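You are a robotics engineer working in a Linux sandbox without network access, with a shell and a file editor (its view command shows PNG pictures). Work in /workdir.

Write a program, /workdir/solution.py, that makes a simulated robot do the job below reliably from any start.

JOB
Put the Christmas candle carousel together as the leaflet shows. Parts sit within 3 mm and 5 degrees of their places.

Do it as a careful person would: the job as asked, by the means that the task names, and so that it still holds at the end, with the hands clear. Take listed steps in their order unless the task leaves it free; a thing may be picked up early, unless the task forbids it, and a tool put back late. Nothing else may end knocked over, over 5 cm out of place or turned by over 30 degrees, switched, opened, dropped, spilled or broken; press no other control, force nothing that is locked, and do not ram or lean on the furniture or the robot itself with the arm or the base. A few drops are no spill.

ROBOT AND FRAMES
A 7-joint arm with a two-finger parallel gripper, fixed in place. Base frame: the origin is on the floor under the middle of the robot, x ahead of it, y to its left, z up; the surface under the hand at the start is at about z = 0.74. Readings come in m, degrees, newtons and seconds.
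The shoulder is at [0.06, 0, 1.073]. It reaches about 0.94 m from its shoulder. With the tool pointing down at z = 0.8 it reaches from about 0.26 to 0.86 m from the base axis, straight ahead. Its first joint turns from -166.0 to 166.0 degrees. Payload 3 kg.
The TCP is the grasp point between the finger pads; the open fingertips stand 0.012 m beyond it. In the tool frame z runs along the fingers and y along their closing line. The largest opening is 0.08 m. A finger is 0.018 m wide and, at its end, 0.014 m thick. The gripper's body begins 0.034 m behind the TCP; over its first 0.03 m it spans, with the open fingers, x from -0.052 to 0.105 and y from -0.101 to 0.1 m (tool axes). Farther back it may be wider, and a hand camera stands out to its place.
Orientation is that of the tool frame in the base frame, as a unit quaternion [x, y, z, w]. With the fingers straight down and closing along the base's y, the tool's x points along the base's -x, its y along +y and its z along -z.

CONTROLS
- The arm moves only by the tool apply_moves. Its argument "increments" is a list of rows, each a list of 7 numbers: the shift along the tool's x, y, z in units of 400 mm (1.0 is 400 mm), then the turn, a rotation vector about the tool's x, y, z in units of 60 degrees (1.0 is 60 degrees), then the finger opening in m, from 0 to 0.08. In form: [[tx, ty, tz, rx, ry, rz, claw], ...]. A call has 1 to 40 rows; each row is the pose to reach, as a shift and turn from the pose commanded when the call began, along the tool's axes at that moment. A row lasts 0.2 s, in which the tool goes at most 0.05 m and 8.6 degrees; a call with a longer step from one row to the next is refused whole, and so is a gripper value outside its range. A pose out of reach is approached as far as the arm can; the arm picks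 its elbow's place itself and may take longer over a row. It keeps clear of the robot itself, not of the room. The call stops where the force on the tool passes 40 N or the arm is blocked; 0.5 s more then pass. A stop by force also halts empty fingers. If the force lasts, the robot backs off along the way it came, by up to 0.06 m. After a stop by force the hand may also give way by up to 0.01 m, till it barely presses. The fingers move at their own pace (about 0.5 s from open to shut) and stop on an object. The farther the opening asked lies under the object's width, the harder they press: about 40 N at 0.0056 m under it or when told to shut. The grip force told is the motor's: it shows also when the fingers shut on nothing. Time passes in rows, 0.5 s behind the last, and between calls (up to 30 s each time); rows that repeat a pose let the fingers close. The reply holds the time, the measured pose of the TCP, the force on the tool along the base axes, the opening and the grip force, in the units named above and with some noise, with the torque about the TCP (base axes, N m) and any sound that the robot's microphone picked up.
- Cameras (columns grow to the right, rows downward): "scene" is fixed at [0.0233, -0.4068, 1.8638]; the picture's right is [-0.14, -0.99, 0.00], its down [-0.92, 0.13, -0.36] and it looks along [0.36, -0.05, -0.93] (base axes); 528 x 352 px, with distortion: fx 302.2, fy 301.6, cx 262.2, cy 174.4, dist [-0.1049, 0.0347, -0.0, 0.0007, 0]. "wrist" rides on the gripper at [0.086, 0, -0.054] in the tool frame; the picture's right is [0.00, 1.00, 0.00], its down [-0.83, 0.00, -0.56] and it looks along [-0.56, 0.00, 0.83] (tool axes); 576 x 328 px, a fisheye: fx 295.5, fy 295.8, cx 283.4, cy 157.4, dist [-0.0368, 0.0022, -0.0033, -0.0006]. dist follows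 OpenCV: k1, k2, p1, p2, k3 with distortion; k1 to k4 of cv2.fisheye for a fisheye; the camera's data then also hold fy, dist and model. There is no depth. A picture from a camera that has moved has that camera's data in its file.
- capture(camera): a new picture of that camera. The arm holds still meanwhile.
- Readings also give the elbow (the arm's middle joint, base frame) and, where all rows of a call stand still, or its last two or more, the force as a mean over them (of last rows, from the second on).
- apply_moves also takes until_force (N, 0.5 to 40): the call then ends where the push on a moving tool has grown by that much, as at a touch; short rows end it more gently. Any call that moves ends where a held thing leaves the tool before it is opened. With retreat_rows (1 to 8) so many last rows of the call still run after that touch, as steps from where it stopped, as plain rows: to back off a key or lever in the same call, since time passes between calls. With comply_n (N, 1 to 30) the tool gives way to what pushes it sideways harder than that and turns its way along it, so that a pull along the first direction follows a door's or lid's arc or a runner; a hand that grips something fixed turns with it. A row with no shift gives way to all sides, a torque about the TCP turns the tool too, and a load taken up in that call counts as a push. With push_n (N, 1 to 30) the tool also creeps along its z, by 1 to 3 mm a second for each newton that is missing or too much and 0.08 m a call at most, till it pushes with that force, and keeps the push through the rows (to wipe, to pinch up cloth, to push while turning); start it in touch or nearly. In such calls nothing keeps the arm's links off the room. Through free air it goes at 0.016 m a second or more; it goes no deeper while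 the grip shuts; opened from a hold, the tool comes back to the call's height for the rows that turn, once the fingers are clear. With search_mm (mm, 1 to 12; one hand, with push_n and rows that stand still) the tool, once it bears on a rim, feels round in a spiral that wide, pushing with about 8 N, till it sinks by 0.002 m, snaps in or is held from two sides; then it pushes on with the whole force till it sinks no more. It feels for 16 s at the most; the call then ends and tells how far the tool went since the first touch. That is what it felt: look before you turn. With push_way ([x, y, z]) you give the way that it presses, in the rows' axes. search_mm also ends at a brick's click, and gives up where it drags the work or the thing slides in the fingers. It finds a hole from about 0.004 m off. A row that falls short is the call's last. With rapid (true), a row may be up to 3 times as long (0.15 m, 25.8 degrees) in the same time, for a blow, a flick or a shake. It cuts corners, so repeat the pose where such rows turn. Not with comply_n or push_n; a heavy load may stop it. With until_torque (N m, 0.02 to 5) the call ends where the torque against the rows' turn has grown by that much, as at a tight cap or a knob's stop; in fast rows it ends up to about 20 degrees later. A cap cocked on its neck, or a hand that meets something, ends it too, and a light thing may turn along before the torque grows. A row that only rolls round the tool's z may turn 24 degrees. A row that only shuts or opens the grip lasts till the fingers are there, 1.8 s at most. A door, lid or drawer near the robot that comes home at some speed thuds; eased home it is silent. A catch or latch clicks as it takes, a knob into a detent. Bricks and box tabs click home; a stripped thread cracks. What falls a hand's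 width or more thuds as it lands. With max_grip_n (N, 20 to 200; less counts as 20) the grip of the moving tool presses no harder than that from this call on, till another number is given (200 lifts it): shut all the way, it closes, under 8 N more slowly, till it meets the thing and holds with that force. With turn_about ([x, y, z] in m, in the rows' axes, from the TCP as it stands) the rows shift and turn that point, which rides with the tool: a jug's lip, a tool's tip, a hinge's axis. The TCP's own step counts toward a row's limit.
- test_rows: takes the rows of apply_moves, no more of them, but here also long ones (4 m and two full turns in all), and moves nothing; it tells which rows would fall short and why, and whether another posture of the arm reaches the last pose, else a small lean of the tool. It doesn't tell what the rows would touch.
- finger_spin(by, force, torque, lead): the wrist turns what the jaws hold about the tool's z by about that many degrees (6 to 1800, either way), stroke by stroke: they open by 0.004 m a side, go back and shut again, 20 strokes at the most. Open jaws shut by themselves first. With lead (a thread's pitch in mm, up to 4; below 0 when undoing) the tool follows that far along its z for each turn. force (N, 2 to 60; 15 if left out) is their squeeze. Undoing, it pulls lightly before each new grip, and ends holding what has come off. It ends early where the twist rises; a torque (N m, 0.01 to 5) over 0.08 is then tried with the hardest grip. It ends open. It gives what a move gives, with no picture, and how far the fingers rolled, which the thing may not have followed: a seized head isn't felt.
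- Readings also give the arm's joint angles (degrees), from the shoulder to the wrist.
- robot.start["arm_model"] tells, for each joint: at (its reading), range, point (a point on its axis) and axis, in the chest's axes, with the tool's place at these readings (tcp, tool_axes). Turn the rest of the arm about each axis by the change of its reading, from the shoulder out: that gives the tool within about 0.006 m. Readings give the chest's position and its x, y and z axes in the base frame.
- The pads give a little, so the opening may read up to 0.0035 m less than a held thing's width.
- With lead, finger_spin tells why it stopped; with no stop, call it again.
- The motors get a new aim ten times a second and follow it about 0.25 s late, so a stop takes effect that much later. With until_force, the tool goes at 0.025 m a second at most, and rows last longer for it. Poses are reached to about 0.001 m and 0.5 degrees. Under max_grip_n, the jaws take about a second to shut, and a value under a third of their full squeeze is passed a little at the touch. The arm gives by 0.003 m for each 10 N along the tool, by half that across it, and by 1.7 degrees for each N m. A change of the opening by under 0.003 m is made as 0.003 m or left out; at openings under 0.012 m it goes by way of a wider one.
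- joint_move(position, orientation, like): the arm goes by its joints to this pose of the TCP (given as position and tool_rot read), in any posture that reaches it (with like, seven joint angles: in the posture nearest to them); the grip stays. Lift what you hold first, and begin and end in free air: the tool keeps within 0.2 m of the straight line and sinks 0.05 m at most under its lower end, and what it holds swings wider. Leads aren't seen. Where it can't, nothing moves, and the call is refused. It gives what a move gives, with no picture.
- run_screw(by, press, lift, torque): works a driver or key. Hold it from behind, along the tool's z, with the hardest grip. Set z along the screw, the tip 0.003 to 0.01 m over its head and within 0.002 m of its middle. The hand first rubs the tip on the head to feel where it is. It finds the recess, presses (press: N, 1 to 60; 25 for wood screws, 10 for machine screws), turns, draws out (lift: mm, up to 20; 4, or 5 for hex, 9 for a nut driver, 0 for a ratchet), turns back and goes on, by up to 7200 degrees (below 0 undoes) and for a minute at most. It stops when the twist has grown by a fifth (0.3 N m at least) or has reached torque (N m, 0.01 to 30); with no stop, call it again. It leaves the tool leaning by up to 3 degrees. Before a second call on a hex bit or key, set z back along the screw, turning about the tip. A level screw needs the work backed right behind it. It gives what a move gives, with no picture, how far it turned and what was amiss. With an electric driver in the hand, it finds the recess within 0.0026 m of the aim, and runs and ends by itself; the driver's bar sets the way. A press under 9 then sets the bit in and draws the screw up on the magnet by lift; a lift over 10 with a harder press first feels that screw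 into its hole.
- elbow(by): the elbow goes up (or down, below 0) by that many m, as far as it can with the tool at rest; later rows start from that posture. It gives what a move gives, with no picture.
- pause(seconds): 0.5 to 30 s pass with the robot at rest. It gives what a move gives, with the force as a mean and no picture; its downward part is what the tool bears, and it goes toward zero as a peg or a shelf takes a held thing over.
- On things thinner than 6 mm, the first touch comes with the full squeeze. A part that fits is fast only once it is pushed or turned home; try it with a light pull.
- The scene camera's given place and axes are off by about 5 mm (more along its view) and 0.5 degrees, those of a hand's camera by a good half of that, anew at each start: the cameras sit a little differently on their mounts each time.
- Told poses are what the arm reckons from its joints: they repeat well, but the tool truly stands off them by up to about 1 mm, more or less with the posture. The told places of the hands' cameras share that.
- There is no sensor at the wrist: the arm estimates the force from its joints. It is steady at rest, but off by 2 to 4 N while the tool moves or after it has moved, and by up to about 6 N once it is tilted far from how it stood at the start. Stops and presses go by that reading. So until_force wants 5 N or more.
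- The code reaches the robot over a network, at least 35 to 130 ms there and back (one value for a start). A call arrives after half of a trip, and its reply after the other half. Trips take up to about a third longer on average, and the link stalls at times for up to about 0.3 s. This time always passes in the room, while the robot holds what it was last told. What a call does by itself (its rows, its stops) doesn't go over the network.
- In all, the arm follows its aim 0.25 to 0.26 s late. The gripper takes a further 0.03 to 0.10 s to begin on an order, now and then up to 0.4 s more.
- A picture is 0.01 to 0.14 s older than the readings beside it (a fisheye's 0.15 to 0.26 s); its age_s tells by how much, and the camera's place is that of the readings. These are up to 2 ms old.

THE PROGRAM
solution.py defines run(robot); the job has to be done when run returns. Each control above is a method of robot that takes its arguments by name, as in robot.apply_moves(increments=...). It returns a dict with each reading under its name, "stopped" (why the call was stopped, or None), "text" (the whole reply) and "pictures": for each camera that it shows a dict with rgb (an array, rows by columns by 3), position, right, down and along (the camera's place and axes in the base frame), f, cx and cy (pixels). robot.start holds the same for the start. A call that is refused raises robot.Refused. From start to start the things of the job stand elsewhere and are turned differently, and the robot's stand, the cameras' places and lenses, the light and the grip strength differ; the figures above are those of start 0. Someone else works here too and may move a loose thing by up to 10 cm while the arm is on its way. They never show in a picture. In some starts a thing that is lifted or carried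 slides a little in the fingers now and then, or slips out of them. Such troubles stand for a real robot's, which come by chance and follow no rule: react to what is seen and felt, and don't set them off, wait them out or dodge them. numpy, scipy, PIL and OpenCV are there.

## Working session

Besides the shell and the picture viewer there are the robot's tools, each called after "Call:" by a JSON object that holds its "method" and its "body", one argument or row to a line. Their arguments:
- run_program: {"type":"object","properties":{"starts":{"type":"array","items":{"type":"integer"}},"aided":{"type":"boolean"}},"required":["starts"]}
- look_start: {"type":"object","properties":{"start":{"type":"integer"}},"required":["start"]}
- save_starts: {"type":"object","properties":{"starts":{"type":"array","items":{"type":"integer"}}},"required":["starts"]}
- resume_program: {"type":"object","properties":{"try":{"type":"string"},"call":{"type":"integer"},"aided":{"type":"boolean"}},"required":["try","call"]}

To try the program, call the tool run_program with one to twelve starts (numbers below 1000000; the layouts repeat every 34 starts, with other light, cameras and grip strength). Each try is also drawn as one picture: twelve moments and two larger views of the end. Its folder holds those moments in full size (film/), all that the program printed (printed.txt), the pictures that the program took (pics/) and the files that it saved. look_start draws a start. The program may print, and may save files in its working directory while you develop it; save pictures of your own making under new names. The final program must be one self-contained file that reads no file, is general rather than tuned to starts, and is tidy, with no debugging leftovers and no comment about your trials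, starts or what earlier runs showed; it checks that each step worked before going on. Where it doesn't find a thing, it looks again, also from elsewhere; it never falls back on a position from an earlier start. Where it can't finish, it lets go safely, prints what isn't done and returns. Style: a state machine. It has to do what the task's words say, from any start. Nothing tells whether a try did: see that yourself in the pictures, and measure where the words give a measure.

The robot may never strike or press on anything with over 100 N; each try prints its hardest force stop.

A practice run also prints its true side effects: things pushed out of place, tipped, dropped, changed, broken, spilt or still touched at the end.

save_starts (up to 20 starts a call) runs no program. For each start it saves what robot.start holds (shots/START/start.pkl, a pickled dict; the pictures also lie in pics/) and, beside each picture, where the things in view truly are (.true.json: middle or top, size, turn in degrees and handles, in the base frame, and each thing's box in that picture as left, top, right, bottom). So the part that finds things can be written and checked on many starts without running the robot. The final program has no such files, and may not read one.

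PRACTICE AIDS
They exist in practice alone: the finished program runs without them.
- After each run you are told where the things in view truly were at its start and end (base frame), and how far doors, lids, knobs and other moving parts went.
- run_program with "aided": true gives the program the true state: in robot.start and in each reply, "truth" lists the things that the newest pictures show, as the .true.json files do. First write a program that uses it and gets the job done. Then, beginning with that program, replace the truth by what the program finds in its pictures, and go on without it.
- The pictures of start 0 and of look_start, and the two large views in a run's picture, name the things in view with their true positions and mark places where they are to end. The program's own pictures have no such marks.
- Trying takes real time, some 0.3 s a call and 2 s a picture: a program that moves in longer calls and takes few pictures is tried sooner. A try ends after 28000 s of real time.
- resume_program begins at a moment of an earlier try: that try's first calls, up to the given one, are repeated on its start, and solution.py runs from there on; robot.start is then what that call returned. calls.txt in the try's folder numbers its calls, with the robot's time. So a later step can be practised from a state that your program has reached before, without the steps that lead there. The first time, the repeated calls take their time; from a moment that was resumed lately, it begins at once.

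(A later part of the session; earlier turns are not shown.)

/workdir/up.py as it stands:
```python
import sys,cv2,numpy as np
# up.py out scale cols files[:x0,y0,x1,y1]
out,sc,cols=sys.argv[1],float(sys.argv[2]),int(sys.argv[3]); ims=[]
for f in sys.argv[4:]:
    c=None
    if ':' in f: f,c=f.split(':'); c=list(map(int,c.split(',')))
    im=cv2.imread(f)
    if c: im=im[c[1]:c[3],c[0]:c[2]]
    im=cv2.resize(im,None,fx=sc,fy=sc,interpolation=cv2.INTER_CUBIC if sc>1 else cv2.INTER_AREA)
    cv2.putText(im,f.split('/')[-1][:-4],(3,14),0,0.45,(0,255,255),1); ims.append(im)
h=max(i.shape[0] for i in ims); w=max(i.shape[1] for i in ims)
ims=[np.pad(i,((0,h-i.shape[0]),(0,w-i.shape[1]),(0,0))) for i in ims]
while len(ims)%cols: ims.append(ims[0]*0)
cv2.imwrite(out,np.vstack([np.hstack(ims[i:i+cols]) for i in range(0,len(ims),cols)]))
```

Call:
{"method": "run_program", "body": {
  "starts": [0,2,25],
  "aided": true
}}

```text
start 0: the program ran to its end; ended at 30 s after 36 calls; force stops 0; side effects: none; picture: runs/010_start0/film.png
truly, at the start (base frame, m): carousel base middle [0.402, -0.488, 0.777], turned 25.0 degrees; carousel turntable middle [0.094, -0.784, 0.814], turned -127.0 degrees; snowman figure middle [0.095, -0.615, 0.766], turned 5.0 degrees; carol singer figure middle [0.263, -0.793, 0.769], turned 83.0 degrees; carol singer figure middle [0.202, -0.527, 0.769], turned -59.0 degrees; carousel post middle [0.296, -0.635, 0.805], turned -138.0 degrees; small candle middle [0.258, -0.593, 0.782], turned -138.0 degrees; carousel post middle [0.259, -0.668, 0.805], turned -138.0 degrees; small candle middle [0.221, -0.627, 0.782], turned -138.0 degrees; carousel post middle [0.222, -0.702, 0.805], turned -138.0 degrees; small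 candle middle [0.184, -0.66, 0.782], turned -138.0 degrees; carousel post middle [0.185, -0.735, 0.805], turned -138.0 degrees; small candle middle [0.147, -0.694, 0.782], turned -138.0 degrees; carousel cross middle [0.541, -0.11, 0.745], turned 21.0 degrees; fan hub middle [0.438, -0.213, 0.751], turned -120.0 degrees; fan vane middle [0.73, -0.041, 0.747], turned -85.0 degrees
truly, at the end (base frame, m): carousel base middle [0.402, -0.488, 0.777], turned 25.0 degrees; carousel turntable middle [0.094, -0.784, 0.814], turned -127.0 degrees; snowman figure middle [0.095, -0.615, 0.766], turned 5.0 degrees; carol singer figure middle [0.263, -0.793, 0.769], turned 83.0 degrees; carol singer figure middle [0.202, -0.527, 0.769], turned -59.0 degrees; carousel post middle [0.296, -0.635, 0.805], turned -138.0 degrees; small candle middle [0.258, -0.593, 0.782], turned -138.0 degrees; carousel post middle [0.259, -0.668, 0.805], turned -138.0 degrees; small candle middle [0.221, -0.627, 0.782], turned -138.0 degrees; carousel post middle [0.222, -0.702, 0.805], turned -138.0 degrees; small candle middle [0.184, -0.66, 0.782], turned -138.0 degrees; carousel post middle [0.185, -0.735, 0.805], turned -138.0 degrees; small candle middle [0.147, -0.694, 0.782], turned -138.0 degrees; carousel cross middle [0.541, -0.11, 0.745], turned 21.0 degrees; fan hub middle [0.438, -0.213, 0.751], turned -120.0 degrees; fan vane middle [0.73, -0.041, 0.747], turned -85.0 degrees
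az -55.577027110630155
True [0.03] [-55.  -1.  -0. 112.   0. 103.  -0.] 5.4 2.3
True [0.03] [-105.   -1.   -0.  112.    0.  103.   -0.] 32.7 4.9
False [inf] [-108.   60.   -0.   31.    0.  126.   -0.] 81.5 6.4
 split True False
False [inf] [-82.  60.  -0.  31.   0. 126.  -0.] 40.9 8.9
 split True False
False [inf] [-56.  60.  -0.  31.   0. 126.  -0.] 28.2 11.2
 split True False
False [inf] [-30.  60.  -0.  31.   0. 126.  -0.] 39.9 13.7
 split True False
False [inf] [ -4.  60.  -0.  31.   0. 126.  -0.] 46.5 15.8
 split True False
True [0.02] [ -6.  -1.  -0. 112.   0. 103.  -0.] 3.2 19.7
True [0.03] [-54.  17.  -3. 116. -12.  50. -74.] 3.3 23.5
True [0.02] [-55.  33.  -0.  87.   0.  85.  -0.] 0.3 27.0
True [0.03] [-56.  16.   3. 116.  12.  50.  74.] 3.1 30.3

start 2: the program ran to its end; ended at 32 s after 36 calls; force stops 0; side effects: none; picture: runs/010_start2/film.png
truly, at the start (base frame, m): carousel base middle [0.38, 0.381, 0.777], turned -47.0 degrees; carousel turntable middle [0.674, 0.265, 0.814], turned 132.0 degrees; snowman figure middle [0.314, 0.239, 0.766], turned -88.0 degrees; carol singer figure middle [0.489, 0.047, 0.769], turned -159.0 degrees; carol singer figure middle [0.645, 0.119, 0.769], turned 148.0 degrees; carousel post middle [0.496, 0.28, 0.805], turned -35.0 degrees; small candle middle [0.463, 0.235, 0.782], turned -35.0 degrees; carousel post middle [0.537, 0.252, 0.805], turned -35.0 degrees; small candle middle [0.504, 0.206, 0.782], turned -35.0 degrees; carousel post middle [0.577, 0.223, 0.805], turned -35.0 degrees; small candle middle [0.545, 0.177, 0.782], turned -35.0 degrees; carousel post middle [0.618, 0.194, 0.805], turned -35.0 degrees; small candle middle [0.586, 0.148, 0.782], turned -35.0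 degrees; carousel cross middle [0.162, 0.452, 0.745], turned 148.0 degrees; fan hub middle [0.383, 0.621, 0.751], turned -97.0 degrees; fan vane middle [0.118, 0.713, 0.758], turned 156.0 degrees
truly, at the end (base frame, m): carousel base middle [0.38, 0.381, 0.777], turned -47.0 degrees; carousel turntable middle [0.674, 0.265, 0.814], turned 132.0 degrees; snowman figure middle [0.314, 0.239, 0.766], turned -88.0 degrees; carol singer figure middle [0.489, 0.047, 0.769], turned -159.0 degrees; carol singer figure middle [0.645, 0.119, 0.769], turned 148.0 degrees; carousel post middle [0.496, 0.28, 0.805], turned -35.0 degrees; small candle middle [0.463, 0.235, 0.782], turned -35.0 degrees; carousel post middle [0.537, 0.252, 0.805], turned -35.0 degrees; small candle middle [0.504, 0.206, 0.782], turned -35.0 degrees; carousel post middle [0.577, 0.223, 0.805], turned -35.0 degrees; small candle middle [0.545, 0.177, 0.782], turned -35.0 degrees; carousel post middle [0.618, 0.194, 0.805], turned -35.0 degrees; small candle middle [0.586, 0.148, 0.782], turned -35.0 degrees; carousel cross middle [0.162, 0.452, 0.745], turned 148.0 degrees; fan hub middle [0.383, 0.621, 0.751], turned -97.0 degrees; fan vane middle [0.118, 0.713, 0.758], turned 156.0 degrees
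az 44.33498897921429
True [0.03] [ 44.  -1.   0. 113.  -0. 103.  -0.] 1.0 1.9
True [0.02] [ -6.  -1.  -0. 113.  -0. 103.  -0.] 23.8 4.7
False [inf] [ -8.  59.  -0.  31.  -0. 125.  -0.] 81.7 6.3
 split True False
False [inf] [ 18.  59.   0.  31.  -0. 125.  -0.] 41.0 8.8
 split True False
False [inf] [ 44.  59.   0.  31.  -0. 126.  -0.] 32.0 11.3
 split True False
False [inf] [ 70.  60.   0.  31.  -0. 126.  -0.] 43.3 13.8
 split True False
False [inf] [ 96.  60.   0.  31.  -0. 126.  -0.] 49.8 16.0
 split True False
True [0.03] [ 94.  -1.   0. 113.  -0. 103.  -0.] 4.8 20.2
True [0.04] [ 50.   2.  -2. 136. -14.  44. -72.] 11.9 24.0
True [0.02] [ 50.  16.   0. 113.  -0.  76.   0.] 0.7 27.8
True [0.04] [ 50.   2.   2. 136.  14.  44.  72.] 2.3 31.2

start 25: the program ran to its end; ended at 34 s after 38 calls; force stops 0; side effects: none; picture: runs/010_start25/film.png
truly, at the start (base frame, m): carousel base middle [0.713, 0.403, 0.777], turned 39.0 degrees; carousel turntable middle [0.635, 0.084, 0.814], turned -136.0 degrees; snowman figure middle [0.766, -0.046, 0.766], turned 138.0 degrees; carol singer figure middle [0.704, 0.023, 0.769], turned -91.0 degrees; carol singer figure middle [0.903, -0.017, 0.769], turned -78.0 degrees; carousel post middle [0.746, 0.194, 0.805], turned -42.0 degrees; small candle middle [0.709, 0.152, 0.782], turned -42.0 degrees; carousel post middle [0.784, 0.161, 0.805], turned -42.0 degrees; small candle middle [0.746, 0.119, 0.782], turned -42.0 degrees; carousel post middle [0.821, 0.127, 0.805], turned -42.0 degrees; small candle middle [0.783, 0.086, 0.782], turned -42.0 degrees; carousel post middle [0.858, 0.094, 0.805], turned -42.0 degrees; small candle middle [0.82, 0.052, 0.782], turned -42.0 degrees;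 carousel cross middle [0.303, 0.494, 0.745], turned 25.0 degrees; fan hub middle [0.557, 0.226, 0.751], turned 123.0 degrees; fan vane middle [0.404, 0.816, 0.747], turned -135.0 degrees
truly, at the end (base frame, m): carousel base middle [0.713, 0.403, 0.777], turned 39.0 degrees; carousel turntable middle [0.635, 0.084, 0.814], turned -136.0 degrees; snowman figure middle [0.766, -0.046, 0.766], turned 138.0 degrees; carol singer figure middle [0.704, 0.023, 0.769], turned -91.0 degrees; carol singer figure middle [0.903, -0.017, 0.769], turned -78.0 degrees; carousel post middle [0.746, 0.194, 0.805], turned -42.0 degrees; small candle middle [0.709, 0.152, 0.782], turned -42.0 degrees; carousel post middle [0.784, 0.161, 0.805], turned -42.0 degrees; small candle middle [0.746, 0.119, 0.782], turned -42.0 degrees; carousel post middle [0.821, 0.127, 0.805], turned -42.0 degrees; small candle middle [0.783, 0.086, 0.782], turned -42.0 degrees; carousel post middle [0.858, 0.094, 0.805], turned -42.0 degrees; small candle middle [0.82, 0.052, 0.782], turned -42.0 degrees; carousel cross middle [0.303, 0.494, 0.745], turned 25.0 degrees; fan hub middle [0.557, 0.226, 0.751], turned 123.0 degrees; fan vane middle [0.404, 0.816, 0.747], turned -135.0 degrees
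az 44.31080761245138
True [0.03] [ 44.  -1.   0. 113.  -0. 103.  -0.] 4.1 2.2
True [0.02] [ -6.  -1.  -0. 113.  -0. 103.  -0.] 26.7 4.9
False [inf] [ -8.  59.  -0.  31.   0. 125.  -0.] 81.4 6.5
 split True False
False [inf] [ 18.  59.  -0.  31.  -0. 125.  -0.] 40.7 8.9
 split True False
False [inf] [ 44.  59.  -0.  31.  -0. 125.  -0.] 31.8 11.3
 split True False
False [inf] [ 70.  59.   0.  31.  -0. 125.  -0.] 43.3 14.0
 split True False
False [inf] [ 96.  59.   0.  31.  -0. 125.   0.] 49.8 16.1
 split True False
True [0.03] [ 94.  -1.   0. 113.   0. 103.   0.] 5.1 20.5
True [0.02] [ 33.  48.  -2.  63.  -9.  70. -78.] 0.7 24.7
False [inf] [ 33.  95.  -1.  31.  -4. 175.  -6.] 105.1 27.2
 split True False
True [0.02] [31. 49.  3. 63.  8. 70. 78.] 1.6 33.3
```

```bash
cd /workdir; ls -la --time-style=full-iso runs/01[0-2]*/{solution.py,log.pkl}; python3 up.py tmp/a.png 0.8 4 $(ls runs/012*/pics/*wrist.png | sed -n 2,12p)
```

```text
-rw-r--r-- 1 agent agent 7446048 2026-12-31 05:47:48.193345709 +0000 runs/010_start0/log.pkl
-rw-r--r-- 1 agent agent   22791 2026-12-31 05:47:15.771539752 +0000 runs/010_start0/solution.py
-rw-r--r-- 1 agent agent 7446087 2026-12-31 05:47:49.605345769 +0000 runs/010_start2/log.pkl
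-rw-r--r-- 1 agent agent   22791 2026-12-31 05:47:15.582521977 +0000 runs/010_start2/solution.py
-rw-r--r-- 1 agent agent 7446569 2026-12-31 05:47:51.169345835 +0000 runs/010_start25/log.pkl
-rw-r--r-- 1 agent agent   22791 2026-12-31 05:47:15.654495388 +0000 runs/010_start25/solution.pyls: cannot access 'runs/012*/pics/*wrist.png': No such file or directory
Traceback (most recent call last):
  File "/workdir/up.py", line 11, in <module>
    h=max(i.shape[0] for i in ims); w=max(i.shape[1] for i in ims)
ValueError: max() iterable argument is empty
```

View /workdir/tmp/a.png

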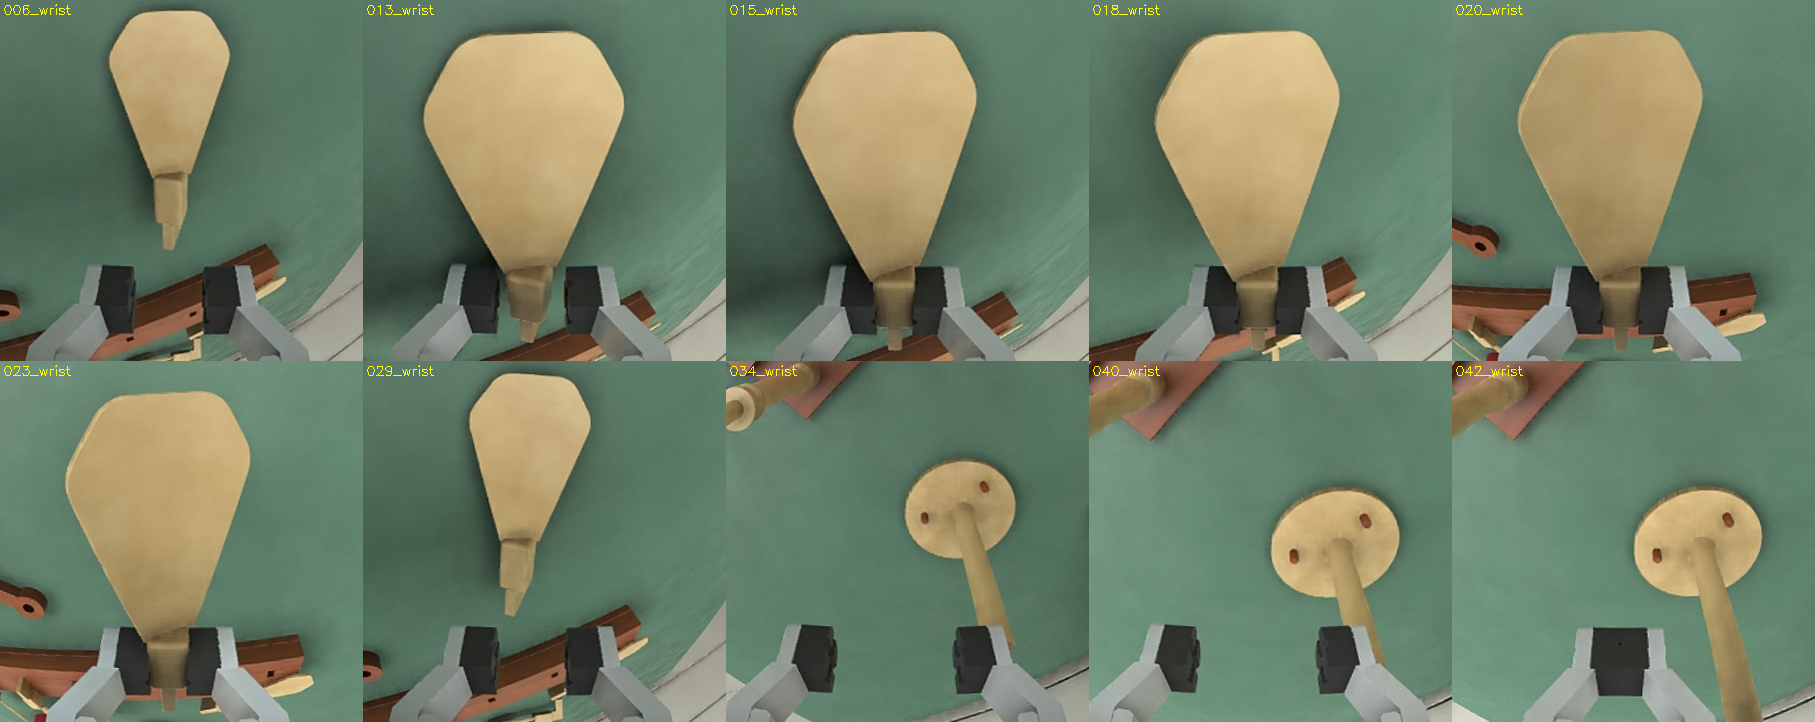

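```bash
cd /workdir && ls -la . src tmp runs && cat src/a_head.py src/b_shape.py
```

```text
.:
total 84
drwxr-xr-x  8 agent agent  4096 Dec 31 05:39 .
drwxr-xr-x 22 root  root   4096 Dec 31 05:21 ..
-rw-r--r--  1 agent agent  2149 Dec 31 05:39 dev.py
-rw-r--r--  1 agent agent  1956 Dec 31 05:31 devlib.py
-rw-r--r--  1 agent agent  1365 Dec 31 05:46 ex.py
-rw-r--r--  1 agent agent  1466 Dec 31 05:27 geo.py
-rw-r--r--  1 agent agent   484 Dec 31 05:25 mosaic.py
drwxr-xr-x  2 agent agent  4096 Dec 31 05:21 pics
-rw-r--r--  1 agent agent   549 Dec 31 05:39 rec.py
drwxr-xr-x 12 agent agent  4096 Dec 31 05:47 runs
drwxr-xr-x 36 agent agent  4096 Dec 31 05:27 shots
-rw-r--r--  1 agent agent 22791 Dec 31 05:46 solution.py
drwxr-xr-x  2 agent agent  4096 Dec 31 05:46 src
drwxr-xr-x  3 agent agent  4096 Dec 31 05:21 start0
drwxr-xr-x  2 agent agent  4096 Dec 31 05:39 tmp
-rw-r--r--  1 agent agent   741 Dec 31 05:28 up.py

runs:
total 48
drwxr-xr-x 12 agent agent 4096 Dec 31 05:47 .
drwxr-xr-x  8 agent agent 4096 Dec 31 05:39 ..
drwxr-xr-x  3 agent agent 4096 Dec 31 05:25 002_start1
drwxr-xr-x  4 agent agent 4096 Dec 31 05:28 004_start0
drwxr-xr-x  4 agent agent 4096 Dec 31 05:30 005_start2
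drwxr-xr-x  4 agent agent 4096 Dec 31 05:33 006_start2
drwxr-xr-x  4 agent agent 4096 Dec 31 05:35 007_start2
drwxr-xr-x  4 agent agent 4096 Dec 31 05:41 008_start2
drwxr-xr-x  4 agent agent 4096 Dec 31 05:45 009_start2
drwxr-xr-x  4 agent agent 4096 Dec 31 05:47 010_start0
drwxr-xr-x  4 agent agent 4096 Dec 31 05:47 010_start2
drwxr-xr-x  4 agent agent 4096 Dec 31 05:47 010_start25

src:
total 40
drwxr-xr-x 2 agent agent 4096 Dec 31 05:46 .
drwxr-xr-x 8 agent agent 4096 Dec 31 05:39 ..
-rw-r--r-- 1 agent agent 2398 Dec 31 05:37 a_head.py
-rw-r--r-- 1 agent agent 7091 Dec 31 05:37 b_shape.py
-rw-r--r-- 1 agent agent 4760 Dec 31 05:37 d_view.py
-rw-r--r-- 1 agent agent 3722 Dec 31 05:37 e_fit.py
-rw-r--r-- 1 agent agent 6628 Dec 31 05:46 g_arm.py

tmp:
total 10496
drwxr-xr-x 2 agent agent    4096 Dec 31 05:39 .
drwxr-xr-x 8 agent agent    4096 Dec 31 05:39 ..
-rw-r--r-- 1 agent agent 1416179 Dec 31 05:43 a.png
-rw-r--r-- 1 agent agent 1659999 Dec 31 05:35 b.png
-rw-r--r-- 1 agent agent    1032 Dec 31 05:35 hand.py
-rw-r--r-- 1 agent agent 4282334 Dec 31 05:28 m.png
-rw-r--r-- 1 agent agent 3327123 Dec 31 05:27 m1.png
-rw-r--r-- 1 agent agent     755 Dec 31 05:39 mount.py
-rw-r--r-- 1 agent agent    9875 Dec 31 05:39 par.pkl
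-rw-r--r-- 1 agent agent     967 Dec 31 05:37 prof.py
-rw-r--r-- 1 agent agent    1371 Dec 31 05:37 prof2.py
-rw-r--r-- 1 agent agent    8796 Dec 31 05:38 shapefit.py
-rw-r--r-- 1 agent agent    1974 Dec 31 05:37 tri.py
"""Builds the Christmas candle carousel in the order of its leaflet."""
import itertools
from collections import namedtuple

import cv2
import numpy as np
from scipy.spatial.transform import Rotation

MM = 0.001
X, Y, Z = np.eye(3)


# ---------------------------------------------------------------- poses (4 x 4 matrices)

def unit(v):
    v = np.asarray(v, float)
    return v / (np.linalg.norm(v, axis=-1, keepdims=True) + 1e-12)


def spin(vector):
    return Rotation.from_rotvec(vector).as_matrix()


def turn(axis, degrees):
    return spin(unit(axis) * np.radians(degrees))


def spin_of(matrix):
    return Rotation.from_matrix(matrix[:3, :3]).as_rotvec()


def pose(position=(0, 0, 0), axes=np.eye(3)):
    result = np.eye(4)
    result[:3, :3], result[:3, 3] = axes, position
    return result


def inverse(frame):
    return pose(-frame[:3, :3].T @ frame[:3, 3], frame[:3, :3].T)


def place(frame, points):
    return np.asarray(points, float) @ frame[:3, :3].T + frame[:3, 3]


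def local(frame, points):
    return (np.asarray(points, float) - frame[:3, 3]) @ frame[:3, :3]


def shifted(frame, shift):
    return pose(frame[:3, 3] + shift, frame[:3, :3])


def turned_about(frame, point, axes):
    return pose(point + axes @ (frame[:3, 3] - point), axes @ frame[:3, :3])


def twist(vector):
    return pose(vector[:3], spin(vector[3:]))


def between(first, second, share):
    return pose(first[:3, 3] + share * (second[:3, 3] - first[:3, 3]),
                first[:3, :3] @ spin(share * spin_of(inverse(first) @ second)))


def apart(first, second):
    """Distance in m and angle in degrees between two poses."""
    step = inverse(first) @ second
    return np.linalg.norm(step[:3, 3]), np.degrees(np.linalg.norm(spin_of(step)))


def heading(vector):
    return np.degrees(np.arctan2(vector[1], vector[0]))


def toward(degrees):
    return np.array([np.cos(np.radians(degrees)), np.sin(np.radians(degrees)), 0.0])


def wrap(degrees, period=360.0):
    return (degrees + period / 2) % period - period / 2


def angle(first, second):
    return np.degrees(np.arccos(np.clip(unit(first) @ unit(second), -1, 1)))


def swing(first, second):
    """The shortest rotation that takes one direction to another."""
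    axis = np.cross(first, second)
    if np.linalg.norm(axis) < 1e-9:
        axis = np.cross(first, (0.3, 0.5, 0.8))
    return turn(axis, angle(first, second))


# ---------------------------------------------------------------- shapes

GREEN, WOOD, BROWN, RED, BLUE, WHITE, BLACK, BRASS, HOLE, STEEL, OTHER = range(11)


class Shape:
    """A union of upright cone sections and convex prisms. Sizes are given in mm."""

    def __init__(self, spacing=1.2):
        self.spacing = spacing * MM
        self.cones = np.zeros((0, 7))
        self.prisms = []
        self.points = np.zeros((0, 3))
        self.tangents = np.zeros((0, 3))

    def _shares(self, length, least=1):
        count = max(least, int(length / self.spacing + 0.437))
        return (np.arange(count)[:, None] + 0.5) / count

    def _edge(self, points, tangents):
        self.points = np.vstack([self.points, points])
        self.tangents = np.vstack([self.tangents, np.broadcast_to(tangents, points.shape)])

    def lathe(self, colour, profile, at=(0, 0)):
        """Adds a turned piece with a profile of (radius, height) pairs."""
        profile, (x, y) = np.array(profile, float) * MM, np.array(at[:2], float) * MM
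        for (r0, z0), (r1, z1) in zip(profile, profile[1:]):
            if z1 > z0:
                self.cones = np.vstack([self.cones, [x, y, z0, z1, r0, r1, colour]])
        for radius, z in profile:
            a = 2 * np.pi * self._shares(2 * np.pi * min(radius, 0.04), 6)
            self._edge(np.hstack([x + radius * np.cos(a), y + radius * np.sin(a), z + 0 * a]),
                       np.hstack([-np.sin(a), np.cos(a), 0 * a]))
        return self

    def prism(self, colour, outline, low, high, frame=np.eye(4)):
        """Adds a prism over a convex, anticlockwise outline."""
        flat = np.column_stack([np.array(outline, float), np.zeros(len(outline))]) * MM
        bottom, top = place(frame, flat + low * MM * Z), place(frame, flat + high * MM * Z)
        up = frame[:3, 2]
        normals = np.vstack([unit(np.cross(np.roll(top, -1, 0) - top, up)), up, -up])
        self.prisms.append((normals, np.sum(normals * np.vstack([top, top[0], bottom[0]]), 1), colour))
        for starts, ends in ((bottom, np.roll(bottom, -1, 0)), (top, np.roll(top, -1, 0)), (bottom, top)):
            for a, b in zip(starts, ends):
                self._edge(a + self._shares(np.linalg.norm(b - a)) * (b - a), unit(b - a))
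        return self

    def box(self, colour, xs, ys, zs, frame=np.eye(4)):
        return self.prism(colour, [(xs[0], ys[0]), (xs[1], ys[0]), (xs[1], ys[1]), (xs[0], ys[1])], *zs, frame)

    def done(self):
        self.low, self.high = self.points.min(0), self.points.max(0)
        self.centre = (self.low + self.high) / 2
        self.radius = np.linalg.norm(self.points - self.centre, axis=1).max() + self.spacing
        return self

    def outline(self, eye):
        """Points and tangents of all edges, and of the cones' flanks as seen from the eye."""
        points, tangents = [self.points], [self.tangents]
        for x, y, z0, z1, r0, r1, _ in self.cones:
            reach = (r0 + (r1 - r0) * (eye[2] - z0) / (z1 - z0)) / (np.hypot(eye[0] - x, eye[1] - y) + 1e-9)
            for side in (-1, 1):
                a = np.arctan2(eye[1] - y, eye[0] - x) + side * np.arccos(min(1, max(-1, reach)))
                start = np.array([x + r0 * np.cos(a), y + r0 * np.sin(a), z0])
                step = np.array([(r1 - r0) * np.cos(a), (r1 - r0) * np.sin(a), z1 - z0])
                length = np.hypot(r1 - r0, z1 - z0)
                points.append(start + self._shares(length) * step)
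                tangents.append(np.broadcast_to(step / length, points[-1].shape))
        return np.vstack(points), np.vstack(tangents)

    def cast(self, eye, rays):
        """Distance to the first hit along each ray, and the colour there."""
        depths, colours = [], []
        if len(self.cones):
            x, y, z0, z1, r0, r1, colour = self.cones.T[:, :, None]
            dx, dy, dz = rays.T + 1e-12
            slope = (r1 - r0) / (z1 - z0)
            ex, ey, er = eye[0] - x, eye[1] - y, r0 + slope * (eye[2] - z0)
            a = dx * dx + dy * dy - (slope * dz) ** 2
            b = ex * dx + ey * dy - er * slope * dz
            square = b * b - a * (ex * ex + ey * ey - er * er)
            root = np.sqrt(np.maximum(square, 0))
            enter, leave = (-b - root) / a, (-b + root) / a
            widening = slope * dz > 0
            enter = np.where((a < 0) & ~widening, -np.inf, enter)
            leave = np.where((a < 0) & widening, np.inf, leave)
            t0, t1 = (z0 - eye[2]) / dz, (z1 - eye[2]) / dz
            enter, leave = np.maximum(enter, np.minimum(t0, t1)), np.minimum(leave, np.maximum(t0, t1))
            depths.extend(np.where((square > 0) & (enter < leave) & (enter > 0), enter, np.inf))
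            colours.extend(colour[:, 0])
        for normals, offsets, colour in self.prisms:
            speed = normals @ rays.T + 1e-12
            t = (offsets - normals @ eye)[:, None] / speed
            enter, leave = np.where(speed < 0, t, -np.inf).max(0), np.where(speed > 0, t, np.inf).min(0)
            depths.append(np.where((enter < leave) & (enter > 0), enter, np.inf))
            colours.append(colour)
        depths = np.array(depths)
        return depths.min(0), np.array(colours, int)[depths.argmin(0)]

    def distance(self, points):
        """A lower bound on each point's distance from the shape; negative inside."""
        result = np.full(len(points), np.inf)
        if len(self.cones):
            x, y, z0, z1, r0, r1, _ = self.cones.T[:, :, None]
            share = np.clip((points[:, 2] - z0) / (z1 - z0), 0, 1)
            side = np.hypot(points[:, 0] - x, points[:, 1] - y) - r0 - (r1 - r0) * share
            end = np.maximum(z0 - points[:, 2], points[:, 2] - z1)
            result = np.where((side > 0) & (end > 0), np.hypot(side, end), np.maximum(side, end)).min(0)
        for normals, offsets, _ in self.prisms:
            result = np.minimum(result, (normals @ points.T - offsets[:, None]).max(0))
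        return result


class Body:
    """A shape at a pose."""

    def __init__(self, name, shape, frame):
        self.name, self.shape, self.pose = name, shape, frame

    @property
    def position(self):
        return self.pose[:3, 3]

    @property
    def centre(self):
        return place(self.pose, self.shape.centre)

    @property
    def tilt(self):
        return angle(self.pose[:3, 2], Z)


def cast(bodies, eye, rays):
    """Depth, colour and index of the body that each ray meets first."""
    depth, colour, index = np.full(len(rays), np.inf), np.full(len(rays), GREEN), np.full(len(rays), -1)
    for number, body in enumerate(bodies):
        offset = body.centre - eye
        along = rays @ offset
        near = np.flatnonzero((offset @ offset - along ** 2 < body.shape.radius ** 2) & (along > -body.shape.radius))
        if len(near):
            hit, paint = body.shape.cast(local(body.pose, eye), rays[near] @ body.pose[:3, :3])
            first = hit < depth[near]
            depth[near[first]], colour[near[first]], index[near[first]] = hit[first], paint[first], number
    return depth, colour, index
```

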